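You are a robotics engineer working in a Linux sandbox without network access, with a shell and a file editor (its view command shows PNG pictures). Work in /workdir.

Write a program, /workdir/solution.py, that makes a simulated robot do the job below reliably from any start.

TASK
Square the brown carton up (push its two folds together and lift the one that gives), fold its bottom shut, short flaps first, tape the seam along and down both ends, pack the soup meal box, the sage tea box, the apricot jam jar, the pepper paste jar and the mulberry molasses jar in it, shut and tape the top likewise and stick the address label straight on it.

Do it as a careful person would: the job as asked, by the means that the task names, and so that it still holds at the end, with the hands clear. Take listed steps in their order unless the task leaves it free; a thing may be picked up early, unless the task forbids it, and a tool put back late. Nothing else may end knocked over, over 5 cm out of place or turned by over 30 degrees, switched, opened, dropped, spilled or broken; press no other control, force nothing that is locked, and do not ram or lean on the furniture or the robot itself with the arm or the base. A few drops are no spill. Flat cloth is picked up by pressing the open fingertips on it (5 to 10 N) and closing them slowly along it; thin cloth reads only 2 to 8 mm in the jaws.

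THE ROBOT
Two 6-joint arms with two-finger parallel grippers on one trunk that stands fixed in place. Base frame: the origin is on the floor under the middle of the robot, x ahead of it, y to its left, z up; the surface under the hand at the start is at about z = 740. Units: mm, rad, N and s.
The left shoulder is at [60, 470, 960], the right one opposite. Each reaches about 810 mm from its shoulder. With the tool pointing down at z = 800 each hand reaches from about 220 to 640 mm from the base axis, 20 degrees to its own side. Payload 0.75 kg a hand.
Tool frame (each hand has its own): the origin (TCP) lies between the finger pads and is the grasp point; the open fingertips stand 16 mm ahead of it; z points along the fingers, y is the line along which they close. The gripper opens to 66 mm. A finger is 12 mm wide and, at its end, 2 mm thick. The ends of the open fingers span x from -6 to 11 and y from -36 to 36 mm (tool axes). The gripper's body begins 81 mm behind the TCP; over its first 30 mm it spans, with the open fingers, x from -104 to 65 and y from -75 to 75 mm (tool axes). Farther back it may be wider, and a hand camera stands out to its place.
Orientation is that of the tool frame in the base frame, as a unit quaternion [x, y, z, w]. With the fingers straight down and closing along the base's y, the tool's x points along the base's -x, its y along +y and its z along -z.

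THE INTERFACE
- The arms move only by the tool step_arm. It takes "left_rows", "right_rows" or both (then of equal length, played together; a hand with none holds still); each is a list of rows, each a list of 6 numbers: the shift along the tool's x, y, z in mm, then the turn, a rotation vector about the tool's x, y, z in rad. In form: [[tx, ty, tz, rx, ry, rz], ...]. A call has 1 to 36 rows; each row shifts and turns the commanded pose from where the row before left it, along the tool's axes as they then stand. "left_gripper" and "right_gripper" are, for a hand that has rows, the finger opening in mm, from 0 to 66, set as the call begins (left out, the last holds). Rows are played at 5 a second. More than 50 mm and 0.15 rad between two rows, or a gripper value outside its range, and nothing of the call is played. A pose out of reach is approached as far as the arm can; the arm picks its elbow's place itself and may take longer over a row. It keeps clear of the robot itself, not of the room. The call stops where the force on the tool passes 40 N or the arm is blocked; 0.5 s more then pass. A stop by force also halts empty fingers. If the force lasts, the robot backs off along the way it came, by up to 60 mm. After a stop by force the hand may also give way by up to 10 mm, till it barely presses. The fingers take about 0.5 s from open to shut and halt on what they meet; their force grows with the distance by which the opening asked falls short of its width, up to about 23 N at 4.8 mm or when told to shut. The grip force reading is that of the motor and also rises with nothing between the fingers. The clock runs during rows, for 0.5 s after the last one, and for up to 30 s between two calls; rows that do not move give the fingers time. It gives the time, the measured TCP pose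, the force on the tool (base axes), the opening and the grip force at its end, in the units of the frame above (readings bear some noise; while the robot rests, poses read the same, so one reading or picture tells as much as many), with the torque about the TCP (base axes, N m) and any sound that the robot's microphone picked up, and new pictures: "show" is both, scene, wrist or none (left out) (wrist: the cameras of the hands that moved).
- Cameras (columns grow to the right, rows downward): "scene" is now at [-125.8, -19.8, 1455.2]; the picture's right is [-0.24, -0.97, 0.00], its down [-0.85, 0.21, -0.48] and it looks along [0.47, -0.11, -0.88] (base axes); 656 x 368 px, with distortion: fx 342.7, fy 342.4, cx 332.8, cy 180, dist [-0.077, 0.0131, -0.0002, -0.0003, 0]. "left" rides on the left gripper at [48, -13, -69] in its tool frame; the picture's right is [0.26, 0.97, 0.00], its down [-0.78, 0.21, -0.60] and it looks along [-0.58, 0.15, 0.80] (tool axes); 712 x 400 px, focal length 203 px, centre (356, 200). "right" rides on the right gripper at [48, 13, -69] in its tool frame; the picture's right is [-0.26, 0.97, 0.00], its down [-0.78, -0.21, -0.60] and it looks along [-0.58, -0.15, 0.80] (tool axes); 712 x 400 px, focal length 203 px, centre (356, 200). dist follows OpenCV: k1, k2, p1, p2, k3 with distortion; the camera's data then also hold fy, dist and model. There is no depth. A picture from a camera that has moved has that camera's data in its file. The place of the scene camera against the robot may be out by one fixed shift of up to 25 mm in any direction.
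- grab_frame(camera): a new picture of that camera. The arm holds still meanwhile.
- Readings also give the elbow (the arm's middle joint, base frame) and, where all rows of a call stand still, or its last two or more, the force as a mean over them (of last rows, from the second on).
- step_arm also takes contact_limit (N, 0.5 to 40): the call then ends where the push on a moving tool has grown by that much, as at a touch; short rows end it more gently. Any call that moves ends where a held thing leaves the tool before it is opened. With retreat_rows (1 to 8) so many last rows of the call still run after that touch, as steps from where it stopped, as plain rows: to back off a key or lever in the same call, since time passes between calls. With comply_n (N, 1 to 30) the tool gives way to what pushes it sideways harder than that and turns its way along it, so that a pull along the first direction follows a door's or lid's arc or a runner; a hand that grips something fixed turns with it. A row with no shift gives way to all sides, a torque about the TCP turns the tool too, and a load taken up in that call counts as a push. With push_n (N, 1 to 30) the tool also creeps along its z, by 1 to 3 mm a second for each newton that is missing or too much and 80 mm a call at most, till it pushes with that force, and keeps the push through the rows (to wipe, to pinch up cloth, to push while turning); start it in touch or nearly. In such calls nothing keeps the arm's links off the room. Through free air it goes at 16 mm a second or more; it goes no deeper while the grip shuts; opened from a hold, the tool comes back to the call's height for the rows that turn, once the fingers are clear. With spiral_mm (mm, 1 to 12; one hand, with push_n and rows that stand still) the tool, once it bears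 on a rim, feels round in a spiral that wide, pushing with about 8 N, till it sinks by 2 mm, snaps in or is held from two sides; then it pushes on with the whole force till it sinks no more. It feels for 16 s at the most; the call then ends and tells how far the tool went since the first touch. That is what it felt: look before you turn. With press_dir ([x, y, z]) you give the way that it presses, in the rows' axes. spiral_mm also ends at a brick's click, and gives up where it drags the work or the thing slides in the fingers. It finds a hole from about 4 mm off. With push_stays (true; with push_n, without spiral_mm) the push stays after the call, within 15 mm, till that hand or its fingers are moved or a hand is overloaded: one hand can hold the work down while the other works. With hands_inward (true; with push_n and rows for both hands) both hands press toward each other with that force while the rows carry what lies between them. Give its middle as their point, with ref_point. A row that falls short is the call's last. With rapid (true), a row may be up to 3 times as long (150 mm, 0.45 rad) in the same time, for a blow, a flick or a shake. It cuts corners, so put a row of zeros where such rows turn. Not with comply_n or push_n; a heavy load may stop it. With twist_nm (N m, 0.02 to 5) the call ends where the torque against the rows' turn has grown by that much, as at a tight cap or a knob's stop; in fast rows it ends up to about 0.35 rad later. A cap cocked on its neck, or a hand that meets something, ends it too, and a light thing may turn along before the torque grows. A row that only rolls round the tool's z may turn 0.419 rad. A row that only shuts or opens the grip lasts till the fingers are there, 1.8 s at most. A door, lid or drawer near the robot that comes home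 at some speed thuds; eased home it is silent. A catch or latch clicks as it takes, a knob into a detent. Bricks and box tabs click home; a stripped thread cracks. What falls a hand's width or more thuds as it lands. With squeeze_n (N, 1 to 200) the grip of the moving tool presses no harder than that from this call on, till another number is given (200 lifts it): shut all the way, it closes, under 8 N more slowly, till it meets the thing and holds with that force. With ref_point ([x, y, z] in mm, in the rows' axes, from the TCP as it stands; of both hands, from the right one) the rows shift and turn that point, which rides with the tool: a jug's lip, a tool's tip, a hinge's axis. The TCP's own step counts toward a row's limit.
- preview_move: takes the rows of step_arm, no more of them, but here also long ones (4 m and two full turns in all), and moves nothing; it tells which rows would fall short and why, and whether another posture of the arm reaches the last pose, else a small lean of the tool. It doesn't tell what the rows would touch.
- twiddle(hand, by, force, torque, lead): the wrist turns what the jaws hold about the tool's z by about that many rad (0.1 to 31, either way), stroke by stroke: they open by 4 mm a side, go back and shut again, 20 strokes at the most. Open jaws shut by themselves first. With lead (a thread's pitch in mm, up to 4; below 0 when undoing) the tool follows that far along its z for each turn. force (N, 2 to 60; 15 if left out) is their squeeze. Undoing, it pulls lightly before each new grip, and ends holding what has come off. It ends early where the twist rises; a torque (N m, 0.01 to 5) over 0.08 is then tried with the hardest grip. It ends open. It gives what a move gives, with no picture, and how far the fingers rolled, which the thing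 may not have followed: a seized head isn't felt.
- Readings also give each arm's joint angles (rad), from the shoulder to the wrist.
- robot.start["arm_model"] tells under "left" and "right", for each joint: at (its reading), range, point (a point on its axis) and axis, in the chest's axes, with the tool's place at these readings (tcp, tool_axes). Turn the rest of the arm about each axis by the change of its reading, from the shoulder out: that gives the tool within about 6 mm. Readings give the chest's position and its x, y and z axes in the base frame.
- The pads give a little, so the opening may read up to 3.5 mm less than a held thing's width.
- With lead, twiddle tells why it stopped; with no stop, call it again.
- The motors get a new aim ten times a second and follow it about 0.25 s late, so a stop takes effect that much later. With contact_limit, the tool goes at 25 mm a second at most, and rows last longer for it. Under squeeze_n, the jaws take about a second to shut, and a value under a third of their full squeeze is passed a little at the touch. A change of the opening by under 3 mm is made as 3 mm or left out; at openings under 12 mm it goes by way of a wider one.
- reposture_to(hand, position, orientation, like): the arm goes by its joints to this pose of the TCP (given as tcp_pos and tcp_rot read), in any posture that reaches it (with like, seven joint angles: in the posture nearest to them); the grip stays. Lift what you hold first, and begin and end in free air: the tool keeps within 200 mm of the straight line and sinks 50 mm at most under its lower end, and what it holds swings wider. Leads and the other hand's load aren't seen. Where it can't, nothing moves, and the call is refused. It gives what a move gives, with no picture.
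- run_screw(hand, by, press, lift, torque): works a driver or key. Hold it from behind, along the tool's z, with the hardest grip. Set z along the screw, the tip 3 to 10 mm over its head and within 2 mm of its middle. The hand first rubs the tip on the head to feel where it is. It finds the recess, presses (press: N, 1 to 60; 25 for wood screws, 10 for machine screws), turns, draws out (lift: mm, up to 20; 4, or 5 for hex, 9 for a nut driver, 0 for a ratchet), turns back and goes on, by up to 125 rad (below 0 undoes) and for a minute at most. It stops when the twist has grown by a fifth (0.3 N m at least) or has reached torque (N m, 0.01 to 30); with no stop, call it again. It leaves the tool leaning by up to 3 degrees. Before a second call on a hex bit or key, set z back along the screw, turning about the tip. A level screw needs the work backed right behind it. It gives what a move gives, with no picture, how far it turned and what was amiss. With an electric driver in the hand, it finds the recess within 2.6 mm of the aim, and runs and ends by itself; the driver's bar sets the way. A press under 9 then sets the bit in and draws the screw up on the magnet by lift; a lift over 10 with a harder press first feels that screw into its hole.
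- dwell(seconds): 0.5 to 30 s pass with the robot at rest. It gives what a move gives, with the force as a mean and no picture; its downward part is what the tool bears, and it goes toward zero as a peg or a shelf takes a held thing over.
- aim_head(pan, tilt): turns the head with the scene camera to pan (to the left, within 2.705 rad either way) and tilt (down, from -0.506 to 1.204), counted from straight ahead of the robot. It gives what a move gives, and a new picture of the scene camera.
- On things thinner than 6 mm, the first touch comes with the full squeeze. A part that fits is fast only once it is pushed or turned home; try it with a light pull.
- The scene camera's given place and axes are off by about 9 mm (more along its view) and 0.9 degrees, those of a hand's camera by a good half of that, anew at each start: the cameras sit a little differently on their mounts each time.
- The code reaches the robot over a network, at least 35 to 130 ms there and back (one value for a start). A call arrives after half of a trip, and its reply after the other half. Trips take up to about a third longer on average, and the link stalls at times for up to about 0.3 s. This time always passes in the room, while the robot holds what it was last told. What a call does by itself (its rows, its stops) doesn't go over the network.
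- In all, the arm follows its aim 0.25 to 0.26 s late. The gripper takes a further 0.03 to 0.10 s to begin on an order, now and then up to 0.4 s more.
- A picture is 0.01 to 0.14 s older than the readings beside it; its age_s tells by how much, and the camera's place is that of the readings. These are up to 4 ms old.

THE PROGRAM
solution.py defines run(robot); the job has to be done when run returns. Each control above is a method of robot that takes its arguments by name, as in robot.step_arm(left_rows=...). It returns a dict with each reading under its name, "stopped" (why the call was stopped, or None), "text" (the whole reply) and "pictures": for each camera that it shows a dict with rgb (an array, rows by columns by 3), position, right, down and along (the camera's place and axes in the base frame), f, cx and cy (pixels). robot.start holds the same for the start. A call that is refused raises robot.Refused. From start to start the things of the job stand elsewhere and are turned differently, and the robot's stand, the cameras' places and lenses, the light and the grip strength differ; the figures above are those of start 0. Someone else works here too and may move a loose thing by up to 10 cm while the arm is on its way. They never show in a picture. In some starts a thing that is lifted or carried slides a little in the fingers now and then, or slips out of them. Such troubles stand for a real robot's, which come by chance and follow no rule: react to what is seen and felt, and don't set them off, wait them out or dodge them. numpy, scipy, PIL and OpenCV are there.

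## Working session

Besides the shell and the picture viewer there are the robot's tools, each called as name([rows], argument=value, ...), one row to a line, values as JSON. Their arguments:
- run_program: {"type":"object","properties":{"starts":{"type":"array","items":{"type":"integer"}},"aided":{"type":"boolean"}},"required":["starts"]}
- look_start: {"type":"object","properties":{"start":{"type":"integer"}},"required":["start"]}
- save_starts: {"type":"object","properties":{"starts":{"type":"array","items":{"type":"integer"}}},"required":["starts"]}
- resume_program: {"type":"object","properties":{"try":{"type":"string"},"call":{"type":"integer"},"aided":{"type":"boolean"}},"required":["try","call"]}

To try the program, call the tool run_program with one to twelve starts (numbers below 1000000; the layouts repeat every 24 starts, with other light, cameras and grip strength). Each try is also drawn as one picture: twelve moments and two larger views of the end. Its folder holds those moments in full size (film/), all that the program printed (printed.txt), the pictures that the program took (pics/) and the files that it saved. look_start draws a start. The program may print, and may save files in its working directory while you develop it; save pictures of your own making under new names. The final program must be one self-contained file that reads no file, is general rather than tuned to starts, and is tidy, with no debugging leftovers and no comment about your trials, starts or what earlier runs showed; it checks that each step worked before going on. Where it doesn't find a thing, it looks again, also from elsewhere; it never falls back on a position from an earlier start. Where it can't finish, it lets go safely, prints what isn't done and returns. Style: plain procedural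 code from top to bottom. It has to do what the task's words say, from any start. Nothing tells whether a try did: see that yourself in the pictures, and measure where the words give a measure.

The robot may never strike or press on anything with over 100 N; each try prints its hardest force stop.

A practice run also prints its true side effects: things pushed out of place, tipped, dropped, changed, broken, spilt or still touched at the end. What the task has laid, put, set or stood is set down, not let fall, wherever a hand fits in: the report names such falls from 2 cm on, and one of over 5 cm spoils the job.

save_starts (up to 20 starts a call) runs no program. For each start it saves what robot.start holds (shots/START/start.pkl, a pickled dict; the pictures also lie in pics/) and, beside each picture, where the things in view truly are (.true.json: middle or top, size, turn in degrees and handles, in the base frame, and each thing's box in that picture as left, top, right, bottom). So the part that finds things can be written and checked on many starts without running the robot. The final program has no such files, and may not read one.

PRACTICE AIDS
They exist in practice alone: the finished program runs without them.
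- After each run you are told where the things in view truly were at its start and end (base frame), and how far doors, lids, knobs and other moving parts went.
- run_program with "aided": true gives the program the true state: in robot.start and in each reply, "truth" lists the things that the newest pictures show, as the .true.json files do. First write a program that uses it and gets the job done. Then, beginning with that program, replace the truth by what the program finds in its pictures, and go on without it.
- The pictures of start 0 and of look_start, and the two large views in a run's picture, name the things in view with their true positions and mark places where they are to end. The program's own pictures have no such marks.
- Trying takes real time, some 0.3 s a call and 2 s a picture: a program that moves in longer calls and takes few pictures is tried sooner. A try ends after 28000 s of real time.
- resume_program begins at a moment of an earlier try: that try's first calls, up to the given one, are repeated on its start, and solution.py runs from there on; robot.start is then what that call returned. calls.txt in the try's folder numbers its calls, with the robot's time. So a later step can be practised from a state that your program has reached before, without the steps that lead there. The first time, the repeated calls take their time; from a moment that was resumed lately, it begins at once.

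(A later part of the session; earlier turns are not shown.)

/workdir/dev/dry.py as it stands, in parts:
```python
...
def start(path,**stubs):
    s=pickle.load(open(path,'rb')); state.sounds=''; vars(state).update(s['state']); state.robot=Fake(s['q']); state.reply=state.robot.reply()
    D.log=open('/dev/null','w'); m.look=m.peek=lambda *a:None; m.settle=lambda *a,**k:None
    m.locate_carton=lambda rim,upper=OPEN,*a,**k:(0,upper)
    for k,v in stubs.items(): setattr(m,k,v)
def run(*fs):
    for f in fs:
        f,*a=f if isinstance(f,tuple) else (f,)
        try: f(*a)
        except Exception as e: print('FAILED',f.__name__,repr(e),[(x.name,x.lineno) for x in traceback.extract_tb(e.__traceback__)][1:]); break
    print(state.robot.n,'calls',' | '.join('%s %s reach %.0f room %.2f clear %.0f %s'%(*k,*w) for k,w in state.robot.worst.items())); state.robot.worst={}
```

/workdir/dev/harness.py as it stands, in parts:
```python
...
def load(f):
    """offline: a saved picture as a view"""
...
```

```bash
cd /workdir && cat src/a_base.py
```

```text
"""Square up a flat carton, tape its bottom, pack it, tape its top and label it.

Units are mm and N; angles are in degrees, except for joints and rows. A pose is a pair of
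position and rotation matrix in the base frame. The joint readings are calibrated against the
cameras first, and all poses in this file are true poses.
"""
import itertools
import re
from types import SimpleNamespace

import cv2
import numpy as np
from scipy.spatial.transform import Rotation

SIDE = {'left': 1, 'right': -1}
TABLE = 740

UPPER_ARM, FOREARM, HAND, CRANK = 305.9, 300.0, 199.7, 0.1974
JOINT_RANGE = np.array([[-3.054, 3.054], [-1.815, 1.222], [0.035, 3.106],
                        [-3.054, 3.054], [-1.832, 2.199], [-3.054, 3.054]])
STIFFNESS = np.array([85, 230, 190, 45, 120, 20.0])  # N m per rad
# How far the joints sag for each metre of the wrist's and the tool's lever, and how far they trail unloaded (rad).
WRIST_SAG = np.array([0, 0.0354, 0.0246, 0, 0, 0])
TOOL_SAG = np.array([0, 0.0106, 0.0026, 0.044, 0.033, 0])
PLAY = np.array([0.005, 0.0032, 0.0055, 0.0031, 0.0021, 0.0069])
TIP = 0, 0, 16
NO_LOAD = 0, (0, 0, 0)  # a weight, and where it hangs in the tool

state = SimpleNamespace()


class Trouble(Exception):
    """A step did not work."""


# ---------------------------------------------------------------- geometry

def vec(*values):
    return np.array(values, float)


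def unit(v):
    return v / np.linalg.norm(v, axis=-1, keepdims=True)


def sin(angle):
    return np.sin(np.radians(angle))


def cos(angle):
    return np.cos(np.radians(angle))


def heading(v):
    return np.degrees(np.arctan2(v[1], v[0]))


def wrap(angle, period=360):
    return (angle + period / 2) % period - period / 2


def rot_x(angle):
    c, s = cos(angle), sin(angle)
    return np.array([[1, 0, 0], [0, c, -s], [0, s, c]])


def rot_y(angle):
    c, s = cos(angle), sin(angle)
    return np.array([[c, 0, s], [0, 1, 0], [-s, 0, c]])


def rot_z(angle):
    c, s = cos(angle), sin(angle)
    return np.array([[c, -s, 0], [s, c, 0], [0, 0, 1]])


def turn_of(matrix):
    return Rotation.from_matrix(matrix).as_rotvec()


def matrix_of(turn):
    return Rotation.from_rotvec(turn).as_matrix()


def facing(yaw, pitch=0, roll=0):
    """Tool axes whose fingers lean from straight down toward yaw; unrolled, the camera is below."""
    return rot_z(yaw) @ rot_y(180 - pitch) @ rot_z(roll)


def tip_at(point, axes, tip=TIP):
    """The pose that has the fingertips, or another place of the tool, at a point."""
    return point - axes @ tip, axes


def shifted(pose, by):
    return pose[0] + by, pose[1]


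def raised(pose, height):
    return shifted(pose, vec(0, 0, height))


def backed(pose, by):
    return shifted(pose, -by * pose[1][:, 2])


def between(a, b, part):
    return a[0] + part * (b[0] - a[0]), a[1] @ matrix_of(part * turn_of(a[1].T @ b[1]))


# ---------------------------------------------------------------- the arms

def shoulder(hand):
    return vec(60, 470 * SIDE[hand], 960)


def forward(hand, joints):
    """The tool's pose at these joint angles."""
    q = np.degrees(joints + vec(0, CRANK, -CRANK, 0, 0, 0))
    mirror = -SIDE[hand]
    upper = rot_z(mirror * q[0]) @ rot_y(q[1])
    fore = upper @ rot_y(q[2])
    axes = fore @ rot_z(mirror * q[3]) @ rot_y(q[4]) @ rot_z(mirror * q[5])
    return shoulder(hand) + UPPER_ARM * upper[:, 2] + FOREARM * fore[:, 2] + HAND * axes[:, 2], axes


def inverse(hand, pose, near=None):
    """Joint angles for a pose, with the wrist's posture nearest to near; None if out of reach."""
    wrist = pose[0] - HAND * pose[1][:, 2] - shoulder(hand)
    reach = np.linalg.norm(wrist)
    if not 60 < reach < UPPER_ARM + FOREARM - 1:
        return None
    pan = np.arctan2(wrist[1], wrist[0])
    tilt = np.arccos(wrist[2] / reach)
    tilt -= np.arccos((UPPER_ARM ** 2 + reach ** 2 - FOREARM ** 2) / (2 * UPPER_ARM * reach))
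    bend = np.arccos((reach ** 2 - UPPER_ARM ** 2 - FOREARM ** 2) / (2 * UPPER_ARM * FOREARM))
    m = (rot_z(np.degrees(pan)) @ rot_y(np.degrees(tilt + bend))).T @ pose[1]
    a, b, c = np.arctan2(m[1, 2], m[0, 2]), np.arccos(np.clip(m[2, 2], -1, 1)), np.arctan2(m[2, 1], -m[2, 0])
    mirror = vec(-1, 1, 1, -1, 1, -1) if hand == 'left' else 1
    plain = vec(pan, tilt - CRANK, bend + CRANK, a, b, c) * mirror
    flipped = wrap(vec(pan, tilt - CRANK, bend + CRANK, a + np.pi, -b, c + np.pi), 2 * np.pi) * mirror
    if near is None or np.abs(plain - near).sum() < np.abs(flipped - near).sum():
        return plain
    return flipped


def joint_room(joints):
    """How far the nearest joint is from its stop."""
    if joints is None:
        return -1
    return min((joints - JOINT_RANGE[:, 0]).min(), (JOINT_RANGE[:, 1] - joints).min())


def reachable(hand, poses, near=None, room=0.1):
    """Whether the arm can follow these poses without a jump and with something to spare."""
    for k, pose in enumerate(poses):
        joints = inverse(hand, pose, near)
        if joints is None or joint_room(joints - state.errors[hand][:6]) < room or joints[2] < 0.35 + room:
            return False
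        if k and np.abs(joints - near).max() > 1:
            return False
        near = joints
    return True


def joint_readings(hand):
    return np.delete(state.reply[hand + '_joint angles'], 2)


def joints_now(hand):
    return joint_readings(hand) + state.errors[hand][:6]


def pose_now(hand):
    return forward(hand, joints_now(hand))


def pose_reading(hand):
    return vec(*state.reply[hand + '_tcp_pos']), Rotation.from_quat(state.reply[hand + '_tcp_rot']).as_matrix()


def opening(hand):
    return state.reply[hand + '_gripper_width']


def levers(hand, joints, *points):
    """How points that ride with the tool move with each joint, in m per rad."""
    def places(trial):
        position, axes = forward(hand, trial)
        return position + np.array(points) @ axes.T

    return (np.array([places(joints + 1e-5 * axis) for axis in np.eye(6)]) - places(joints)).swapaxes(0, 1) / 1e-2


def pressing(hand, pose, force, point=TIP):
    """The aim under which the soft arm, standing at pose, exerts a force at a point of the tool."""
    joints = inverse(hand, pose, joints_now(hand))
    if joints is None:
        raise Trouble(f'a place is out of the {hand} arm\'s reach')
    return forward(hand, joints + levers(hand, joints, point)[0] @ force / STIFFNESS)


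def order_for(hand, joints, senses):
    """The joint readings to ask for so that the joints, turning in these senses, get to these true angles."""
    tool, wrist, load = levers(hand, joints, (0, 0, 0), (0, 0, -HAND), state.load[hand][1])[..., 2]
    sag = -(TOOL_SAG * tool + WRIST_SAG * wrist + state.load[hand][0] * load / STIFFNESS)
    return joints - state.errors[hand][:6] + state.trim[hand] - sag + senses * (PLAY + 0.45 * np.abs(sag))


# ---------------------------------------------------------------- keeping clear

def hull(pose, width=66):
    """Points on the outside of a hand."""
    half = width / 2
    points = [(x * (6 + 24 * t), y * (half + 3 + 29 * t), 16 - 82 * t)
              for t in np.linspace(0, 1, 5) for x in (-1, 0, 1) for y in (-1, 1)]
    points += itertools.product((-22, 22), range(-75, 76, 25), (-81, -110))
    points += [(x, y, z) for x, z in ((45, -66), (68, -78), (72, -105)) for y in (-35, 0, 35)]
    points += itertools.product((-60, -104), (-15, 15), (-86, -125))
    points += itertools.product((-40, 40), (-40, 40), (-150, -200, -240))
    return pose[0] + np.array(points) @ pose[1].T


def block(middle, yaw, half, top):
    """An upright block on the table."""
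    return SimpleNamespace(middle=vec(*middle[:2], 0), yaw=yaw, half=vec(*half), top=top)


def beside(points, thing):
    """How far points lie from a block, seen from above."""
    return (np.abs((points - thing.middle) @ rot_z(thing.yaw))[..., :2] - thing.half).max(-1)


def gap(points, thing):
    return np.maximum(beside(points, thing), points[:, 2] - thing.top).min()


def clearance(points, but=()):
    """The least distance of these points from the known things."""
    return min(gap(points, thing) for name, thing in state.things.items() if name not in but)


# ---------------------------------------------------------------- moving

def call(control, **arguments):
    reply = getattr(state.robot, control)(**arguments)
    if 'time_s' in reply:
        state.reply = reply
        state.sounds += ' '.join(re.findall(r'heard: (.*)', reply['text'])) + ' '
    return reply


def lay_out(ways, step, turn):
    """Cut the ways of both hands into poses that lie one row apart."""
    paths = {hand: [state.aim[hand]] for hand in ways}
    for ends in zip(*ways.values()):
        legs = [(paths[hand][-1], end) for hand, end in zip(ways, ends)]
        rows = max(max(np.linalg.norm(b[0] - a[0]) / step, np.linalg.norm(turn_of(a[1].T @ b[1])) / turn)
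                   for a, b in legs)
        for hand, (a, b) in zip(ways, legs):
            paths[hand] += [between(a, b, part) for part in np.linspace(0, 1, int(rows) + 2)[1:]]
    return paths


def orders_for(hand, path):
    """For each pose of a path: the pose to ask for, and the senses in which the joints turn there."""
    joints, orders = inverse(hand, path[0], joints_now(hand)), [(state.order[hand], state.senses[hand])]
    for pose in path[1:]:
        before, joints = joints, inverse(hand, pose, joints)
        if joints is None or joint_room(joints - state.errors[hand][:6]) < 0.02:
            raise Trouble(f'a place is out of the {hand} arm\'s reach')
        senses = np.clip(orders[-1][1] + (joints - (joints if before is None else before)) / 0.002, -1, 1)
        orders.append((forward(hand, order_for(hand, joints, senses)), senses))
    return orders


def move(ways, step=30, turn=0.09, wait=0, grip=None, **options):
    """Move hands through poses ({hand: pose or list of poses}); tells why it stopped, if it did."""
    ways = {hand: [way] if isinstance(way, tuple) else list(way) for hand, way in ways.items()}
    paths = {hand: path + path[-1:] * wait for hand, path in lay_out(ways, step, turn).items()}
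    orders = {hand: orders_for(hand, path) for hand, path in paths.items()}
    rows = {hand: np.array([np.r_[a[1].T @ (b[0] - a[0]), turn_of(a[1].T @ b[1])]
                            for (a, _), (b, _) in itertools.pairwise(orders[hand])]) for hand in ways}
    if (np.linalg.norm(np.vstack(list(rows.values())).reshape(-1, 2, 3), axis=2) > (49, 0.148)).any():
        if step < 2:
            raise Trouble('a way leads through a kink of the arm')
        return move(ways, step / 2, turn / 2, wait, grip, **options)
    for hand in ways if grip is not None else ():
        options[hand + '_gripper'] = grip
    count = len(next(iter(paths.values()))) - 1
    for first in range(0, count, 36):
        last = min(first + 36, count)
        options.update({hand + '_rows': rows[hand][first:last].tolist() for hand in ways})
        leads = {hand: state.order[hand][0] - pose_reading(hand)[0] for hand in ways}
        reply = call('step_arm', **options)
        for hand in ways:
            state.aim[hand], (state.order[hand], state.senses[hand]) = paths[hand][last], orders[hand][last]
            if reply['stopped']:
                note_stop(hand, orders[hand][first:last + 1], leads[hand], reply)
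        if reply['stopped']:
            if 'left the tool' not in reply['stopped'] or any(state.load[hand][0] for hand in ways):
                return reply['stopped']
            # A flap has slipped from between empty fingers: go on with the rest of the way.
            done = min(count, first + int(re.search(r'in row (\d+)', reply['text']).group(1)) + 1)
            return move({hand: path[done:] for hand, path in paths.items()}, step * 1.01, turn * 1.01)
    return None


def note_stop(hand, orders, lead, reply):
    """Work out where the robot's command, which began a call with this lead on the tool, lies after a stop."""
    state.aim[hand], state.order[hand] = pose_now(hand), forward(hand, order_for(hand, joints_now(hand), 0))
    row = re.search(r'in row (\d+)', reply['text'])
    if row:
        k = min(int(row.group(1)), len(orders) - 1)
        (a, _), (b, state.senses[hand]) = orders[k - 1], orders[k]
        if 'on the row\'s line' in reply['text']:
            along = b[0] - a[0]
            state.order[hand] = between(a, b, (pose_reading(hand)[0] + lead - a[0]) @ along / max(along @ along, 1e-6))


def go(hand, way, **options):
    return move({hand: way}, **options)


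def nudge(hand, by, **options):
    return go(hand, shifted(state.aim[hand], vec(*by)), **options)


def set_grip(hand, width, **options):
    return go(hand, state.aim[hand], grip=width, wait=3, **options)


def touch_down(hand, pose, force=6):
    """Lower a hand onto what lies under it at about this pose; tells how much higher that was."""
    go(hand, raised(pose, 22), step=15)
    settle(hand)
    go(hand, raised(pose, 12), step=4)
    if not go(hand, raised(pose, -25), step=3, contact_limit=force):
        raise Trouble(f'the {hand} hand found nothing to bear on')
    return pose_now(hand)[0][2] - pose[0][2]


def settle(hand, within=2):
    """In free air, work off what the arm still lags behind its aim."""
    for _ in range(3):
        if np.abs(state.aim[hand][0] - pose_now(hand)[0]).max() < within:
            break
        short = inverse(hand, state.aim[hand], joints_now(hand)) - joints_now(hand)
        state.trim[hand] = state.trim[hand] + np.clip(short, -0.02, 0.02) * (short * state.senses[hand] > 0)
        state.senses[hand] = np.where(np.abs(short) > 0.002, np.sign(short), state.senses[hand])
        go(hand, state.aim[hand], wait=1)


def swing(hand, joints, halvings=3):
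    """Go to these joint angles, all joints together."""
    state.trim[hand] = np.zeros(6)
    senses = np.sign(joints - joints_now(hand))
    order = np.clip(order_for(hand, joints, senses), *JOINT_RANGE.T)
    position, axes = forward(hand, order)
    try:
        call('reposture_to', hand=hand, position=position.tolist(), like=np.insert(order, 2, 0).tolist(),
             orientation=Rotation.from_matrix(axes).as_quat().tolist())
        state.aim[hand], state.order[hand], state.senses[hand] = forward(hand, joints), (position, axes), senses
    except state.robot.Refused:
        if not halvings:
            raise Trouble(f'the {hand} arm finds no way') from None
        swing(hand, (joints_now(hand) + joints) / 2, halvings - 1)
        swing(hand, joints, halvings - 1)


def travel(hand, pose, near=None):
    """Take an empty hand to a pose, over whatever stands in between."""
    start, end = joints_now(hand), inverse(hand, pose, near)
    if end is None or joint_room(end - state.errors[hand][:6]) < 0.01:
        raise Trouble(f'a place is out of the {hand} arm\'s reach')
    wanted = min(30, *(clearance(hull(forward(hand, joints))) - 5 for joints in (start, end)))
    routes = [[start, end]]
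    for lift in (0.15, 0.3, 0.5, 0.7):
        up = vec(0, -lift, 0, 0, 0, 0)
        routes += [[start, (start + end) / 2 + up, end], [start, start + up, end + up, end]]

    def room(route):
        return min(clearance(hull(forward(hand, a + part * (b - a))))
                   for a, b in itertools.pairwise(route) for part in np.linspace(0, 1, 16))

    route = next((route for route in routes if room(route) >= wanted), None) or max(routes, key=room)
    for joints in route[1:]:
        swing(hand, joints)


def park(*hands):
    """Take hands out of the scene camera's view of the table."""
    for hand in hands:
        travel(hand, (vec(230, 540 * SIDE[hand], 1080), facing(20 * SIDE[hand], 15)))
```

```bash
cd /workdir && cat src/f_close.py src/h_pack.py src/d_carton.py dev/dry.py; ls tmp/*.py; cat tmp/d7.py
```

```text
# ---------------------------------------------------------------- folding the flaps

NEAR, LEFT, FAR, RIGHT = range(4)
SPREAD, FOLDED = vec(-55, -55, -55, -55), vec(52, 88, 52, 88)


def flap_aim(hand, rim, side, angle, radius, axes, off=6, force=0, shift=(0, 0, 0), tip=TIP):
    """A hand's aim with a fingertip off a flap's outer face, this far from the hinge, pushing inward."""
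    frame, outward, up = rot_z(state.carton[2]), rot_z(180 - 90 * side)[:, 0], vec(0, 0, 1)
    hinge = rim * up + (112 * outward - 3.5 * up if side in (LEFT, RIGHT) else 77 * outward)
    normal = cos(angle) * outward + sin(angle) * up
    point = hinge + radius * (cos(angle) * up - sin(angle) * outward) + off * normal + shift
    return pressing(hand, tip_at(placed(point, *state.carton), frame @ axes, tip), -force * frame @ normal, tip)


def spread_flaps():
    """Bend the top flaps outward, pair by pair, to make room for the hand."""
    _, angles = locate_carton(TOP_RIM, loose=10)
    for sides, last, force in (({'left': LEFT, 'right': RIGHT}, -102, 3), ({'left': NEAR, 'right': FAR}, -90, 6)):
        def aim(hand, angle, push=0, height=0):
            return raised(flap_aim(hand, TOP_RIM, sides[hand], angle, 56, facing(-90 * SIDE[hand], 28), -4, -push), height)

        def both(*stages, **options):
            move({hand: [aim(hand, *stage) for stage in stages] for hand in SIDE}, **options)

        first = max(angles[side] for side in sides.values()) + 20
        for hand in SIDE:
            travel(hand, aim(hand, first, 0, 70))
            set_grip(hand, 0)
        both((first,), step=15); peek()
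        both((first - 15,), *((angle, force) for angle in np.linspace(first - 30, last, 8)), step=9); peek()
        both((-70,), (-45,), (-20,), (0, 0, 70), step=15)
    park('left', 'right')
    locate_carton(TOP_RIM, SPREAD, loose=10)


def short_aim(hand, rim, angle, off=6, force=0, x=-48, roll=0, width=66):
    """A hand's aim with one finger on the short flap at its end; as it rolls, the other comes over the near flap."""
    s, radius = SIDE[hand], np.interp(angle, (-50, 0, 50, 95), (60, 66, 66, 36)) + 0.3 * max(0, off - 8)
    return flap_aim(hand, rim, LEFT if hand == 'left' else RIGHT, angle, radius, facing(-90 * s, 60 + roll / 12, -s * roll),
                    off, force, (x, 0, 0), (0, s * width / 2, 16))


def fold_short_flaps(rim, angles):
    """Fold the short flaps with one finger each, and with the other fingers the near flap, which pins them."""
    def both(*stages, **options):
        if move({hand: [short_aim(hand, rim, first[hand] + part * (95 - first[hand]), *rest) for part, *rest in stages]
                 for hand in SIDE}, **options):
            raise Trouble('the short flaps do not go down')

    first = {'left': angles[LEFT], 'right': angles[RIGHT]}
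    for hand in SIDE:
        travel(hand, raised(short_aim(hand, rim, first[hand], 45), 40))
        set_grip(hand, 66)
    both((0, 45), (0, 8), *((part, 6, min(5, 7 * part)) for part in np.linspace(0.1, 1, 10)), step=9); peek()
    both(*((1, 5, 4, x, roll, 50) for x, roll in ((-47, 15), (-46, 45), (-43, 70), (-40, 90))), grip=50); peek()
    for x, width in ((-36, 36), (-34, 26)):
        both((1, 5, 4, x, 90, width), grip=width, step=3, wait=2); peek()


def leave_short_flap(hand, rim):
    go(hand, short_aim(hand, rim, 95, 7, 0, -34, 90, 40), grip=40, step=5, wait=2)
    go(hand, [shifted(state.aim[hand], vec(0, SIDE[hand] * out, up)) for out, up in ((50, 6), (100, 90))], step=12)


def long_aim(hand, rim, angle, off=6, force=0):
    """The left hand's aim on the near flap, or the right hand's on the far one."""
    side = NEAR if hand == 'left' else FAR
    radius = np.interp(angle, (30, 90), (60, 48)) + 0.6 * max(0, off - 8)
    askew = np.interp(angle, (-50, 0), (-61, -50)) - np.interp(state.carton[0], (345, 410), (0, 18)) * (side == FAR)
    return flap_aim(hand, rim, side, angle, radius, facing(90 * side + askew, 48), off, force, (0, 40 * (side == NEAR), 0))


def bend_long_flaps(rim, angles, last, force):
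    """Push long flaps inward from these angles, given as {hand: angle}."""
    for hand, first in angles.items():
        travel(hand, raised(long_aim(hand, rim, first, 35), 50))
        set_grip(hand, 0)
    move({hand: [long_aim(hand, rim, first, off) for off in (35, 8)] for hand, first in angles.items()}, step=12)
    if move({hand: [long_aim(hand, rim, angle, 6, min(force, 6)) for angle in np.linspace(first, last, 10)[1:]]
             + [long_aim(hand, rim, last, 6, force)] for hand, first in angles.items()}, step=9):
        raise Trouble('the long flaps do not go down')


def leave_long_flaps(rim, angle):
    """Let the long flaps spring back by easing off from this angle."""
    move({hand: [long_aim(hand, rim, angle - less, off) for less, off in ((20, 6), (40, 8), (55, 25))] for hand in SIDE}, step=12)
    move({hand: raised(state.aim[hand], 50) for hand in SIDE})
    park('left', 'right')


def fold_shut(rim):
    """Fold the short flaps and then the long ones, which spring back half way."""
    angles = OPEN
    if rim == TOP_RIM:
        _, angles = locate_carton(rim, SPREAD, loose=10)
        bend_long_flaps(rim, {'left': angles[NEAR], 'right': angles[FAR]}, 7, 2)
        leave_long_flaps(rim, 7)
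        angles = angles * (0, 1, 0, 1) - (14, 0, 20, 0)
    _, angles = locate_carton(rim, angles, loose=6)
    fold_short_flaps(rim, angles)
    leave_short_flap('right', rim); peek()
    bend_long_flaps(rim, {'right': angles[FAR]}, 91, 14); peek()
    leave_short_flap('left', rim); peek()
    bend_long_flaps(rim, {'left': 30 + angles[NEAR]}, 91, 6); peek()
    call('dwell', seconds=30)
    leave_long_flaps(rim, 90)
    locate_carton(rim, FOLDED)


# ---------------------------------------------------------------- packing

FLOOR = TABLE + 7
# Where each of the goods goes down into the carton, where it is set down, and the yaw of the hand.
STOWAGE = {'soup meal box': ((0, -45), (0, -64, FLOOR), -90), 'sage tea box': ((0, -45), (0, -64, FLOOR + 28), -90),
           'apricot jam jar': ((0, 55), (0, 80, FLOOR), 90), 'pepper paste jar': ((28, 20), (40, 23, FLOOR), 0),
           'mulberry molasses jar': ((-29, 20), (-30, 22, FLOOR), 180)}


def push_carton(hand, y, flaps):
    """Slide the carton along the table with two fingertips on its end wall."""
    s, start = SIDE[hand], state.carton

    def aim(part, off=0, force=0):
        place = start + part * (vec(start[0], y, 0) - start)
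        pose = tip_at(placed(vec(0, s * (113 + off), TABLE + 55), *place), facing(place[2] - 90 * s, 70))
        return pressing(hand, pose, vec(0, -s * force, 0))

    travel(hand, raised(aim(0, 95), 40))
    set_grip(hand, 66)
    go(hand, [aim(0, 60), aim(0, 10)], step=15)
    go(hand, [aim(part, 0, 2) for part in np.linspace(0, 1, 6)], step=8)
    go(hand, [aim(1, 60), raised(aim(1, 95), 40)], step=15)
    state.carton = vec(start[0], y, 0)
    note_carton(TOP_RIM + 40, 70)
    park(hand)
    locate_carton(TOP_RIM, flaps, loose=10)


def stow(name, pitch):
    """Carry what the left hand holds into the carton; tells if it stayed in the fingers till it was over the carton."""
    def held(x, y, floor):
        return holding_pose(name, *placed(vec(x, y, floor), *state.carton), state.carton[2] + yaw, pitch)

    entry, (x, y, floor), yaw = STOWAGE[name]
    if not carry('left', name, held(entry[0], entry[1] + 15, TOP_RIM)):
        return False
    go('left', held(*entry, TOP_RIM + 8), step=15)
    settle('left')
    if is_holding('left', name) and not go('left', [held(*entry, floor + 18), held(x, y, floor + 16)], step=8):
        go('left', held(x, y, floor - 3), step=4, contact_limit=8); peek()
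    state.load['left'] = NO_LOAD
    set_grip('left', 62)
    go('left', [raised(state.aim['left'], 40), held(entry[0], entry[1] + 15, TOP_RIM + 50)], step=15)
    return True


def is_packed(name):
    """Whether the top of one of the goods shows at its place in the carton."""
    x, y, floor = STOWAGE[name][1]
    _, rgb = plan(look(), floor + GOODS[name][2], placed(vec(x, y, 0), *state.carton)[:2], (20, 20))
    return np.any([shows(rgb, colour) for colour in ([GOLD] if name in JARS else [CREAM, WHITE, SAGE])], 0).mean() > 0.2


def pack(name):
    """Put one of the goods into the open carton."""
    for _ in range(5):
        pitch = pick_up('left', name, [packing_pitch(name)])
        if pitch is None:
            shift_any(hemmed_in(name))
            continue
        stowed = stow(name, pitch)
        state.load['left'] = NO_LOAD
        park('left')
        locate_carton(TOP_RIM, SPREAD, loose=10)
        if stowed and is_packed(name):
            del state.things[name]
            return
        find_again(name)
    raise Trouble(f'the {name} cannot be packed')


# ---------------------------------------------------------------- seeing the open carton

BOTTOM_RIM, TOP_RIM = TABLE + 177, TABLE + 101  # the long flaps' hinges when that end is up
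OPEN, SHUT = vec(0, 0, 0, 0), vec(90, 90, 90, 90)  # angles of the near, left, far and right flap
LYING = None


def carton_faces(rim, upper, lower, skew):
    """The standing carton with these flap angles at its ends or, with no rim, the carton on its side."""
    ring = np.array([(x * cos(skew), y + x * sin(skew), 0) for x, y in ((-78, -113), (-78, 113), (78, 113), (78, -113))])
    faces = []
    for k, (a, b) in enumerate(zip(ring, np.roll(ring, -1, 0))):
        along, hinge = unit(b - a), vec(0, 0, 47 if k % 2 else 50.5)
        faces.append((a - hinge, b - hinge, b + hinge, a + hinge))
        for sign, angle in ((1, upper[k]), (-1, lower[k])):
            flap = 77 * (sin(angle) * np.cross(along, vec(0, 0, 1)) + vec(0, 0, sign * cos(angle)))
            c, d = a + 4 * along + sign * hinge, b - 4 * along + sign * hinge
            faces.append((c, d, d + flap, c + flap))
    if rim is LYING:
        return np.array(faces) @ rot_y(-90).T + vec(0, 78 * sin(skew), TABLE + 78.5 * cos(skew))
    return np.array(faces) + vec(0, 0, rim - 50.5)


def match_carton(view, faces, guess):
    """Roughly where near guess these faces best cover cardboard and leave the table free."""
    rgb = view.shot.rgb
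    worth = np.float32(shows(rgb, CARD) | shows(rgb, TAPE)) - np.float32(shows(rgb, GREEN))
    middle, best = vec(*guess[:2], faces[..., 2].mean()), (-np.inf, guess)
    for turn in range(-30, 31, 10):
        cover = np.float32(silhouette(view, placed(faces, *guess[:2], guess[2] + turn)))
        score = cv2.matchTemplate(np.pad(worth, 70), cover, cv2.TM_CCORR) / np.sqrt(cover.sum()) - 0.05 * abs(turn)
        shift = vec(*np.unravel_index(score.argmax(), score.shape))[::-1] - 70
        if score.max() > best[0]:
            best = score.max(), vec(*on_level(view, project(view, middle) + shift, middle[2])[:2], guess[2] + turn)
    return best[1]


def note_carton(top, spread=0):
    state.things['carton'] = block(state.carton, state.carton[2], (80 + spread, 115 + spread), top)


def locate_carton(rim, upper=OPEN, lower=None, loose=3):
    """Measure the carton's place; tells its skew and the angles of its upper flaps, which may be loose degrees off."""
    lower = (SHUT if rim == TOP_RIM else OPEN) if lower is None else lower
    for view in views_from_elsewhere():
        guess = match_carton(view, carton_faces(rim, upper, lower, 0), state.carton)
        figures, share = fit(lambda f: [(view, placed(carton_faces(rim, f[4:], lower, f[3]), *f[:3]), CARD)],
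                             (*guess, 0, *upper), (15, 15, 8, 15 if rim is LYING else 3, *[loose] * 4), (16, 9, 5, 3))
        note('      share %.2f' % share)
        if share > (0.5 if view.shot.name == 'scene' else 0.75):
            state.carton = figures[:3]
            faces = carton_faces(rim, figures[4:], lower, figures[3]).reshape(-1, 3)
            low, high = faces.min(0), faces.max(0)
            state.things['carton'] = block(placed((low + high) / 2, *state.carton), figures[2], (high - low)[:2] / 2, high[2])
            return figures[3], figures[4:]
    raise Trouble('the carton is not as it should be')
"""development only: runs motion code on an ideal robot from a checkpoint, to catch reach errors"""
from harness import *
import harness
class Fake:
    class Refused(Exception): pass
    def __init__(s,q): s.q={'left':q[:6].copy(),'right':q[6:].copy()}; s.w={'left':66,'right':66}; s.n=0; s.worst={}
    def reply(s):
        r=dict(time_s=0,stopped=None,text='')
        for h in SIDE:
            p,R=forward(h,s.q[h]); r.update({h+'_joint angles':np.insert(s.q[h],2,0),h+'_tcp_pos':p,h+'_tcp_rot':Rotation.from_matrix(R).as_quat(),h+'_gripper_width':s.w[h],h+'_ft_force':np.zeros(3)})
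        return r
    def see(s,h):
        who=[x.name for x in traceback.extract_stack() if '/src/' in x.filename][0]
        q=s.q[h]+state.errors[h][:6]; P=forward(h,q); k=(who,h); w=s.worst.setdefault(k,[0,9,999,''])
        w[:2]=max(w[0],np.linalg.norm(P[0]-HAND*P[1][:,2]-shoulder(h))),min(w[1],joint_room(s.q[h]))
        H=hull(P,s.w[h])
        for n,t in [*state.things.items(),('table',block((500,0),0,(900,900),TABLE))]:
            d=np.maximum(beside(H,t),H[:,2]-t.top)
            if n not in ('carton',*getattr(D,'but',())) and d.min()<w[2]: w[2:]=d.min(),'%s@%s'%(n[:5],H[d.argmin()].round().astype(int))
    def step_arm(s,**k):
        s.n+=1
        for h in SIDE:
            if h+'_gripper' in k: s.w[h]=max(k[h+'_gripper'],s.held.get(h,0)) if hasattr(s,'held') else k[h+'_gripper']
            p,R=state.order[h]
            for r in k.get(h+'_rows',[]):
                assert np.linalg.norm(r[:3])<=50 and np.linalg.norm(r[3:])<=0.15,('row too long',r)
                p,R=p+R@r[:3],R@matrix_of(r[3:]); q=inverse(h,(p,R),s.q[h])
                if q is None: print('order out of reach',h,p); continue
                s.q[h]=q; s.see(h)
        return s.reply()
    def reposture_to(s,hand,like,**k): s.n+=1; s.q[hand]=np.delete(like,2); s.see(hand); return s.reply()
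    def __getattr__(s,n):
        if n=='held': raise AttributeError
        return lambda **k:s.reply()
def start(path,**stubs):
    s=pickle.load(open(path,'rb')); state.sounds=''; vars(state).update(s['state']); state.robot=Fake(s['q']); state.reply=state.robot.reply()
    D.log=open('/dev/null','w'); m.look=m.peek=lambda *a:None; m.settle=lambda *a,**k:None
    m.locate_carton=lambda rim,upper=OPEN,*a,**k:(0,upper)
    for k,v in stubs.items(): setattr(m,k,v)
def run(*fs):
    for f in fs:
        f,*a=f if isinstance(f,tuple) else (f,)
        try: f(*a)
        except Exception as e: print('FAILED',f.__name__,repr(e),[(x.name,x.lineno) for x in traceback.extract_tb(e.__traceback__)][1:]); break
    print(state.robot.n,'calls',' | '.join('%s %s reach %.0f room %.2f clear %.0f %s'%(*k,*w) for k,w in state.robot.worst.items())); state.robot.worst={}
tmp/a.py
tmp/ba.py
tmp/cal1.py
tmp/cal2.py
tmp/d1.py
tmp/d2.py
tmp/d3.py
tmp/d4.py
tmp/d5.py
tmp/d6.py
tmp/d7.py
tmp/dist.py
tmp/g1.py
tmp/g2.py
tmp/g3.py
tmp/g4.py
tmp/jm.py
tmp/mg.py
tmp/ro.py
tmp/ro2.py
tmp/ro3.py
tmp/sfm.py
tmp/stiff.py
tmp/t.py
tmp/t1.py
tmp/t2.py
tmp/v.py
tmp/whole.py
import sys; sys.path.insert(0,'/workdir/dev')
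from dry import *
start('/workdir/runs/126_start3/st/0097.pkl')
print({k:v.round() for k,v in state.places.items()}); print({k:(t.middle.round(),t.half,t.top) for k,t in state.things.items()})
gun=state.places['tape gun']; goal=vec(max(320, gun[0] - 70), gun[1] + 433, 0); place=state.places['flat carton']; hand='left'
def over(spot,pitch, part, height=0):
    point = placed(vec(*spot, TABLE + 12 + height), *place + part * (goal - place))
    return tip_at(point, facing(heading(point - shoulder(hand)), pitch))
for spot in ((0,70),(-40,70),(-90,70),(-90,30)):
  for pitch in (15,25,35,45,55):
    way=[over(spot,pitch,0,70)]+[over(spot,pitch,p) for p in (0,.5,1)]
    print(spot,pitch,[int(reachable(hand,[w])) for w in way],reachable(hand,way),[min((round(gap(hull(w,0),t)),n[:5]) for n,t in state.things.items() if n!='flat carton') for w in way])
```

```bash
cd /workdir && cat src/d_goods.py src/g_tape.py
```

```text
# ---------------------------------------------------------------- picking and placing

PITCHES = 0, 10, 20, 30, 40, -10, -20
PACKING_ROOM = block((350, -22), 0, (140, 175), TABLE + 150)  # what the open carton takes up while it is packed


def holding_pose(name, x, y, floor, yaw, pitch):
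    """The hand's pose round one of the goods that stands at x, y on a floor."""
    return vec(x, y, floor + (50 if name in JARS else 25 + 16 * (cos(pitch) - 1) + 6 * abs(sin(pitch)))), facing(yaw, pitch)


def merit(hand, name, pose):
    """How much room the open hand has on its way in to a pose; negative if it cannot get there."""
    way = [backed(pose, by) for by in (0, 30, 60, 100)]
    if not reachable(hand, way + [raised(pose, 120)]):
        return -100
    joints = inverse(hand, pose)
    return min(22, *(clearance(hull(step), [name]) for step in way)) - 2 * abs(joints[3]) - abs(joints[5])


def grasp_yaws(name):
    return range(-180, 180, 15) if name in JARS else state.places[name][2] + vec(-90, 90)


def best_grasp(hand, name, pitches):
    """The merit, yaw and pitch of the best way to take a thing."""
    return max((merit(hand, name, holding_pose(name, *state.places[name][:2], TABLE, yaw, pitch)) - 0.15 * abs(pitch - pitches[0]),
                yaw, pitch) for pitch in pitches for yaw in grasp_yaws(name))


def packing_pitch(name):
    return 5 if name in JARS else 20


def packing_merit(name, x, y, yaw):
    """The merit of taking one of the goods from a place when the open carton stands ready for it."""
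    pose = holding_pose(name, x, y, TABLE, yaw, packing_pitch(name))
    return min(merit('left', name, pose), gap(hull(pose), PACKING_ROOM))


def other_things(name):
    return [thing for other, thing in state.things.items() if other != name]


def find_again(name):
    """Look all over the table for one of the goods that is not where it was."""
    park('left', 'right')
    for view in views_from_elsewhere():
        place = find_good(view, name, but=other_things(name))
        if place is not None:
            return note_place(name, place)
    raise Trouble(f'the {name} is nowhere to be seen')


def is_holding(hand, name):
    return abs(opening(hand) - GOODS[name][0] + 1) < 5


def pick_up(hand, name, pitches):
    """Take one of the goods off the table; tells the pitch at which it is held, or None if it cannot be had."""
    for _ in range(5):
        worth, yaw, pitch = best_grasp(hand, name, pitches)
        if worth < -5:
            return None
        was = state.places[name]
        travel(hand, backed(holding_pose(name, *was[:2], TABLE, yaw, pitch), 100))
        if opening(hand) < 64:
            set_grip(hand, 66)
        place = find_good(look(hand), name, was, other_things(name))
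        if place is None:
            find_again(name)
            continue
        note_place(name, place)
        turn = 0 if name in JARS else wrap(place[2] - was[2], 180)
        pose = holding_pose(name, *place[:2], TABLE, yaw + turn, pitch)
        if np.linalg.norm(place[:2] - was[:2]) > 20 or abs(turn) > 15 or not reachable(hand, [pose], room=0.03):
            continue
        go(hand, backed(pose, 45), step=25)
        settle(hand)
        go(hand, backed(pose, 38), step=5)
        if not go(hand, pose, step=5, contact_limit=12):
            set_grip(hand, 0)
            if is_holding(hand, name):
                state.load[hand] = 1.5 if name in JARS else 0.5, (0, 0, 0)
                return pitch
            set_grip(hand, 66)
        go(hand, backed(pose, 100), step=20)
    raise Trouble(f'the {name} cannot be picked up')


def carry(hand, name, pose):
    """Take what the hand holds to just above a pose, no higher than need be; tells if it is still held."""
    start, joints = pose_now(hand), joints_now(hand)
    load = circle(28, -50) if name in JARS else circle(48, -20)
    turn = wrap(heading(pose[1][:, 1]) - heading(start[1][:, 1]))
    for height, whole in itertools.product(range(30, 220, 15), (turn, turn - 360 * np.sign(turn))):
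        way = [(vec(*(start[0] + part * (pose[0] - start[0]))[:2], start[0][2] + height), rot_z(part * whole) @ start[1])
               for part in np.linspace(0, 1, 25)]
        way[-1] = way[-1][0], pose[1]
        if (way[-1][0][2] > pose[0][2] + 25 and reachable(hand, way, joints, 0.03)
                and min(clearance(np.vstack([hull(step, 52), step[0] + load]), [name]) for step in way) > 10):
            go(hand, way, step=25)
            return is_holding(hand, name)
    raise Trouble(f'there is no way to carry the {name}')


def set_down(hand, pose):
    """Lower what the hand holds to a pose, let go and withdraw."""
    go(hand, raised(pose, 24), step=15)
    settle(hand)
    go(hand, raised(pose, 16), step=4)
    go(hand, raised(pose, -2), step=4, contact_limit=8)
    state.load[hand] = NO_LOAD
    set_grip(hand, 62)
    go(hand, raised(state.aim[hand], 75), step=15)


def parking_place(hand, name, pitch, xs, ys):
    """x, y and the hand's yaw at a place, far left if it can be, where one of the goods is easy to put and to take."""
    things = other_things(name) + [block(state.places[box], state.places[box][2], (62, 15), 0)
                                   for box in BOXES if box != name and box in state.things]
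    width, length, _ = GOODS[name]
    ring = np.array([(x * length / 2, y * width / 2, 0) for x in (-1, -0.5, 0, 0.5, 1) for y in (-1, 0, 1)])
    best = -5, *state.places[name][:2], heading(pose_now(hand)[1][:, 1]) - 90
    for x, y in sorted(itertools.product(xs, ys), key=lambda spot: -SIDE[hand] * spot[1] - 0.3 * spot[0]):
        for yaw in (-90, -60, -30, 0, -120, 30, -150, 60, 180, 90) if x > state.table_front + 55 else ():
            if min(beside(placed(ring, x, y, yaw), thing).min() for thing in things) > 14:
                pose = holding_pose(name, x, y, TABLE, yaw, pitch)
                later = packing_merit(name, x, y, yaw) if hand == 'left' else merit('left', name, pose) + 10
                best = max(best, (min(merit(hand, name, pose), max(later, 0)), x, y, yaw))
        if best[0] > 13:
            break
    return best[1:]


def shift_good(hand, name):
    """Move one of the goods out of the way: the left hand to the left, the right hand to where the left can take it."""
    pitch = pick_up(hand, name, PITCHES)
    if pitch is not None:
        area = ((range(260, 581, 20), np.arange(state.table_left - 62, 212, -15)) if hand == 'left'
                else (range(280, 461, 20), range(-40, 101, 20)))
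        x, y, yaw = parking_place(hand, name, pitch, *area)
        pose = holding_pose(name, x, y, TABLE, yaw, pitch)
        if carry(hand, name, pose):
            set_down(hand, pose)
            note_place(name, (x, y, yaw + 90))
        else:
            find_again(name)


def shift_any(names):
    """Move whichever of these goods is easiest to get at."""
    worth, name = max((best_grasp('left', name, PITCHES)[0], name) for name in names)
    if worth > -3:
        shift_good('left', name)
    else:
        park('left')
        shift_good('right', name)
        park('right')


def hemmed_in(name):
    """One of the goods that is hard to take or, if it cannot be moved itself, its two nearest neighbours."""
    if best_grasp('left', name, PITCHES)[0] > -3:
        return [name]
    return sorted((other for other in GOODS if other in state.things),
                  key=lambda other: np.linalg.norm((state.places[other] - state.places[name])[:2]))[1:3] or [name]


def clear_goods():
    """Move the goods out of the way of the work on the carton, to where the left hand can take them."""
    for _ in range(12):
        astray = [name for name in GOODS if state.places[name][1] < 208]
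        hemmed = [name for name in GOODS if max(packing_merit(name, *state.places[name][:2], yaw) for yaw in grasp_yaws(name)) < 2]
        if not astray + hemmed:
            break
        shift_any(astray or hemmed_in(hemmed[0]))
    if astray:
        raise Trouble('the goods cannot be moved out of the way')
    park('left')


# ---------------------------------------------------------------- taping

# The gun's frame lies in the middle of its handle: x points to its head, z along the roller's axle.
ROLLER = vec(232, -33.5, 0)
GUN_PARTS = ((prism(circle(55, -24), 48) + vec(126, 24.5, 0), TAPE),
             (prism(circle(36, -25)[1:9], 1) + vec(126, 24.5, 0), RED),
             (prism(oblong((-57.5, 56), (-9.6, 9.6), -14), 28), RED))
GUN_WEIGHT = 2.9
GUN_UP = vec(380, -480, 1200), facing(0, 17)


def gun_arc(place):
    """Poses that raise the lying gun's handle till the gun, turning between the fingers, hangs on its head."""
    excess = max(0, np.linalg.norm(place[:2] - shoulder('right')[:2]) - 395)
    return [(placed(vec(8 + 235 * (1 - cos(angle)) - excess * min(1, angle / 40), 0, TABLE + 28 + 235 * sin(angle)), *place),
             facing(place[2], 15 + 9 * angle / 95)) for angle in range(0, 96, 5)]


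def take_gun():
    for _ in range(5):
        was = state.places['tape gun']
        travel('right', backed(gun_arc(was)[0], 130))
        set_grip('right', 66)
        place = find_gun(look('right'))
        if place is None:
            park('right')
            place = next((place for place in map(find_gun, views_from_elsewhere()) if place is not None), was)
        note_place('tape gun', place)
        if np.linalg.norm(place[:2] - was[:2]) > 20:
            continue
        arc = gun_arc(place)
        go('right', backed(arc[0], 40), step=20)
        settle('right')
        go('right', arc[0], step=8)
        go('right', arc[0], wait=8, grip=0, squeeze_n=10)
        if 17 < opening('right') < 28:
            state.load['right'] = GUN_WEIGHT, (0, 0, 0)
            go('right', arc[1:], step=15)
            set_grip('right', 0, squeeze_n=200)
            del state.things['tape gun']
            go('right', [raised(arc[-1], 35), GUN_UP], step=22, turn=0.06)
            state.gun = vec(-9, 3, 17)
            return measure_gun()
        set_grip('right', 66, squeeze_n=200)
        go('right', backed(arc[0], 130))
    raise Trouble('the tape gun cannot be picked up')


def gun_seat(x, z, pitch, lean=0):
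    """The middle of the gun's handle and the gun's axes, in the tool."""
    return vec(x, 0, z), rot_y(pitch - 90) @ rot_z(lean)


def measure_gun(carton=None):
    """Note how the gun sits between the fingers and, given the carton's faces, how far ahead the hand sees the seam."""
    def model(figures):
        middle, axes = gun_seat(*figures[:4])
        parts = [(view, position + (middle + faces @ axes.T) @ tool.T, colour) for faces, colour in GUN_PARTS]
        return parts if carton is None else parts + [(view, carton + vec(*figures[4:], 0), CARD)]

    view, (position, tool) = look('right'), pose_now('right')
    figures, share = max((fit(model, (*state.gun + vec(0, 0, more), 0, 0, 0), (2.5, 5, 4, 2, 7, 7), (14, 7, 4, 3))
                          for more in (0, -6, 6)), key=lambda result: result[1])
    note('      gun', figures.round(1), '%.2f' % share)
    if share < 0.25:
        raise Trouble('the tape gun is not in the hand as it should be')
    state.gun, state.seam_ahead = figures[:3], figures[4]
    middle, axes = gun_seat(*state.gun)
    state.load['right'] = GUN_WEIGHT, middle + axes @ vec(115, 10, 0)


def gun_aim(rim, along, height, lean, across=0, give=0, force=(0, 0)):
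    """The right hand's aim that has the roller at a place by the seam, pushing to the right and up with a force.

    along counts from the carton's middle to the right, and the handle leans that way. Under load the gun
    leans by up to 8 degrees more or less than the hand: that is give.
    """
    frame, (middle, axes) = rot_z(state.carton[2]), gun_seat(*state.gun)
    turned = rot_x(-give)
    roller = turned @ (middle + axes @ ROLLER)
    tool = frame @ rot_x(lean) @ rot_y(90) @ (turned @ axes).T
    pose = tip_at(placed(vec(state.seam_ahead + across, -along, rim + height), *state.carton), tool, roller)
    if lean < 20 and inverse('right', raised(pose, 5)) is None:
        return gun_aim(rim, along, height, lean + 1, across, give, force)
    return pressing('right', pose, frame @ vec(0, -force[0], force[1]), roller)


def hold_pose(rim, angle=90, off=6, radius=30):
    """The left hand's pose with its fingertips on the near flap."""
    return flap_aim('left', rim, NEAR, angle, radius, facing(-38, 50), off, shift=(0, 45, 0), tip=(0, 20, 16))


def hold_shut(rim, angle):
    """Press the near flap down from this angle with the left hand, which also keeps the carton in place."""
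    travel('left', backed(hold_pose(rim, angle, 25), 70))
    set_grip('left', 40)
    go('left', hold_pose(rim, angle, 25), step=15)
    hold = hold_pose(rim)
    go('left', [pressing('left', hold_pose(rim, a), vec(0, 0, -2)) for a in np.linspace(angle, 90, 5)]
       + [pressing('left', hold, vec(0, 0, -18))], step=5)
    return hold


def lift_off(hold):
    go('left', [raised(hold, 10), backed(raised(hold, 25), 70)], step=15)
    park('left')


def lead_gun(rim, hold, *stages, step=6):
    """Move the gun while the left hand, at hold, presses the carton down and bears the push on its ends."""
    pushes = [stage[5][0] if len(stage) > 5 else 0 for stage in stages]
    state.sounds = ''
    stop = move({'right': [gun_aim(rim, *stage) for stage in stages],
                 'left': [pressing('left', hold, rot_z(state.carton[2]) @ vec(0, 0.7 * push, -18)) for push in pushes]},
                step=step, turn=0.04)
    if stop:
        raise Trouble('the tape gun has run into something')
    return state.sounds


def line_up(rim, hold, far, *stages):
    """Take the gun through free air, and see where it then hangs by the carton, whose far flap has this angle."""
    lead_gun(rim, hold, *stages, step=12)
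    measure_gun(placed(carton_faces(rim, (90, 90, far, 90), SHUT if rim == TOP_RIM else OPEN, 0), *state.carton))


def tape_seam(rim):
    """Roll the tape up the left end, along the seam and down the right end, and cut it there."""
    _, angles = locate_carton(rim, FOLDED)
    hold = hold_shut(rim, angles[NEAR])
    locate_carton(rim, vec(90, 90, angles[FAR], 90))
    lead_gun(rim, hold, (150, 110, 30, 25), (-100, 100, 35, 25), (-150, 70, 35, 10), (-150, 0, 22), step=22)
    for across, push in ((-3, 5.5), (-9, 7), (3, 7)):
        line_up(rim, hold, angles[FAR], (-142, -42, 11))
        if 'rip' in lead_gun(rim, hold, (-138, -42, 10, across), *[(-125, -42, 8, across, 6, (push, 0))] * 4,
                             (-125, -4, 12, across, 6, (5.5, 0)), (-138, 0, 16, across, 2)):
            break
    line_up(rim, hold, angles[FAR], (-134, 35, 22, 10), (-130, 76, 26, 22))
    lead_gun(rim, hold, (-98, 76, 26, 22), *((-98, 14 + 76 * cos(a), 26, 76 - 76 * sin(a)) for a in (52, 65, 78, 90)))
    lead_gun(rim, hold, (-98, 15, 26, -2, 5, (0, -7)))
    lead_gun(rim, hold, (0, 15, 26, -4, 6, (1.5, -7)), (104, 15, 44, -7, 6, (1.5, -7)))
    middle = hold_pose(rim, radius=90, off=9)
    go('left', [raised(hold, 12), raised(middle, 12), middle], step=8)
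    hold, depth = middle, -50 if rim == BOTTOM_RIM else -46
    lead_gun(rim, hold, (104, 15, 44, -7, 6, (0, -7)))
    lead_gun(rim, hold, (108, 20, 48, -7, 2), (142, 14, 55, -7))
    for across in (-7, -13, -1):
        line_up(rim, hold, 90, (142, -13, 55))
        if 'rip' in lead_gun(rim, hold, (138, -13, 55, across), *[(125, -13, 55, across, -6, (-5.5, 0))] * 2,
                             *((125, height, 55, across, -6, (-7, 0)) for height in (-35, depth))):
            break
        lead_gun(rim, hold, (142, depth, 55))
    for lean in (47, 42, 38, 34, 30, 26):
        if lead_gun(rim, hold, (125, depth, lean, across, -6, (-6, 0))).strip().endswith('snap'):
            break
    lead_gun(rim, hold, (150, depth, lean, across, -3), (200, 80, 25), step=15)
    lift_off(hold)


def put_gun_back():
    """Stand the gun on its head where it lay and lower its handle."""
    place = state.places['tape gun']
    arc = gun_arc(place)[::-1]
    go('right', [GUN_UP, raised(arc[0], 35)], step=25, turn=0.06)
    go('right', arc, step=12)
    state.load['right'] = NO_LOAD
    set_grip('right', 66)
    go('right', backed(arc[-1], 120))
    note_place('tape gun', place)
    park('right')


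def end_view(hand, rim):
    """A picture of the end wall on a hand's side."""
    s = SIDE[hand]
    target = placed(vec(0, 113 * s, rim - 30), *state.carton)
    poses = [looking(hand, target + vec(x, y * s, z), target, vec(0, -s, 1))
             for z in (110, 150, 200) for y in (150, 120) for x in (-30, -70)]
    travel(hand, next((pose for pose in poses if reachable(hand, [pose]) and clearance(hull(pose)) > 15), poses[-1]))
    set_grip(hand, 66)
    view = look(hand)
    park(hand)
    return view


def is_taped(rim):
    """Whether the cameras see tape all along the seam and down both ends."""
    def covers(view, start, end):
        line = np.linspace(start, end, int(np.linalg.norm(vec(*start) - end) / 5) + 1)
        spots = placed(np.array([line + vec(x, 0, 0) for x in (-10, 0, 10)]), *state.carton)
        taped = shows(colours(view, project(view, spots)), TAPE).any(0)
        note('      taped', ''.join('.#'[int(t)] for t in taped))
        return np.convolve(taped, np.ones(3), 'valid').all()

    locate_carton(rim, SHUT)
    return covers(look(), (0, -110, rim + 4), (0, 110, rim + 4)) and all(
        covers(end_view(hand, rim), (0, 114 * s, rim - 3), (0, 114 * s, rim - 58)) for hand, s in SIDE.items())


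def tape(rim):
    for _ in range(4):
        take_gun()
        tape_seam(rim)
        put_gun_back()
        if is_taped(rim):
            return
    raise Trouble('the tape does not stick')
```

```bash
cd /workdir && ./ck 142_start26; ls runs/142_start26/st; cat > tmp/d8.py <<'E'
import sys,glob; sys.path.insert(0,'/workdir/dev')
from dry import *
for r in sorted(glob.glob('/workdir/runs/14[12]_*')):
    fs=sorted(glob.glob(r+'/st/*.pkl')); s=pickle.load(open(fs[2],'rb'))['state']
    print(r[-12:],round(s['table_front']),round(s['table_left']),s['places']['tape gun'].round())
P='/workdir/runs/142_start26/st/0287.pkl'
for x in (348,370,385,401,415):
  for y in (-22,-60,-100,-140):
    start(P,opening=lambda h:0); 
    print(x,y,end=' ')
    run((stand_up,TOP_RIM,x,y))
E
python3 tmp/d8.py | cut -c1-220
```

```text
/142_start26 get_ready 3 | calibrate 49 | survey 49 | clear_goods 99 | square_up 156 | stand_bottom_up 169 | fold_shut 206 | tape 270 | turn_over 287 | failed 292
0003.pkl
0049.pkl
0050.pkl
0099.pkl
0157.pkl
0169.pkl
0207.pkl
0270.pkl
0288.pkl
0293.pkl
s/141_start6 246 452 [ 381. -588.   11.]
s/141_start7 218 398 [ 333. -639.   11.]
s/141_start8 246 500 [ 385. -542.   10.]
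s/141_start9 248 548 [ 382. -488.   11.]
/142_start10 248 448 [ 370. -591.    9.]
/142_start11 214 514 [ 324. -538.    9.]
/142_start24 218 402 [ 336. -639.   11.]
/142_start25 220 496 [ 329. -541.   10.]
/142_start26 288 488 [ 426. -545.   11.]
s/142_start9 246 548 [ 383. -488.   11.]Traceback (most recent call last):
  File "/workdir/tmp/d8.py", line 9, in <module>
    start(P,opening=lambda h:0);
    ~~~~~^^^^^^^^^^^^^^^^^^^^^^
  File "/workdir/dev/dry.py", line 36, in start
    s=pickle.load(open(path,'rb')); state.sounds=''; vars(state).update(s['state']); state.robot=Fake(s['q']); state.reply=state.robot.reply()
                  ~~~~^^^^^^^^^^^
FileNotFoundError: [Errno 2] No such file or directory: '/workdir/runs/142_start26/st/0287.pkl'
```

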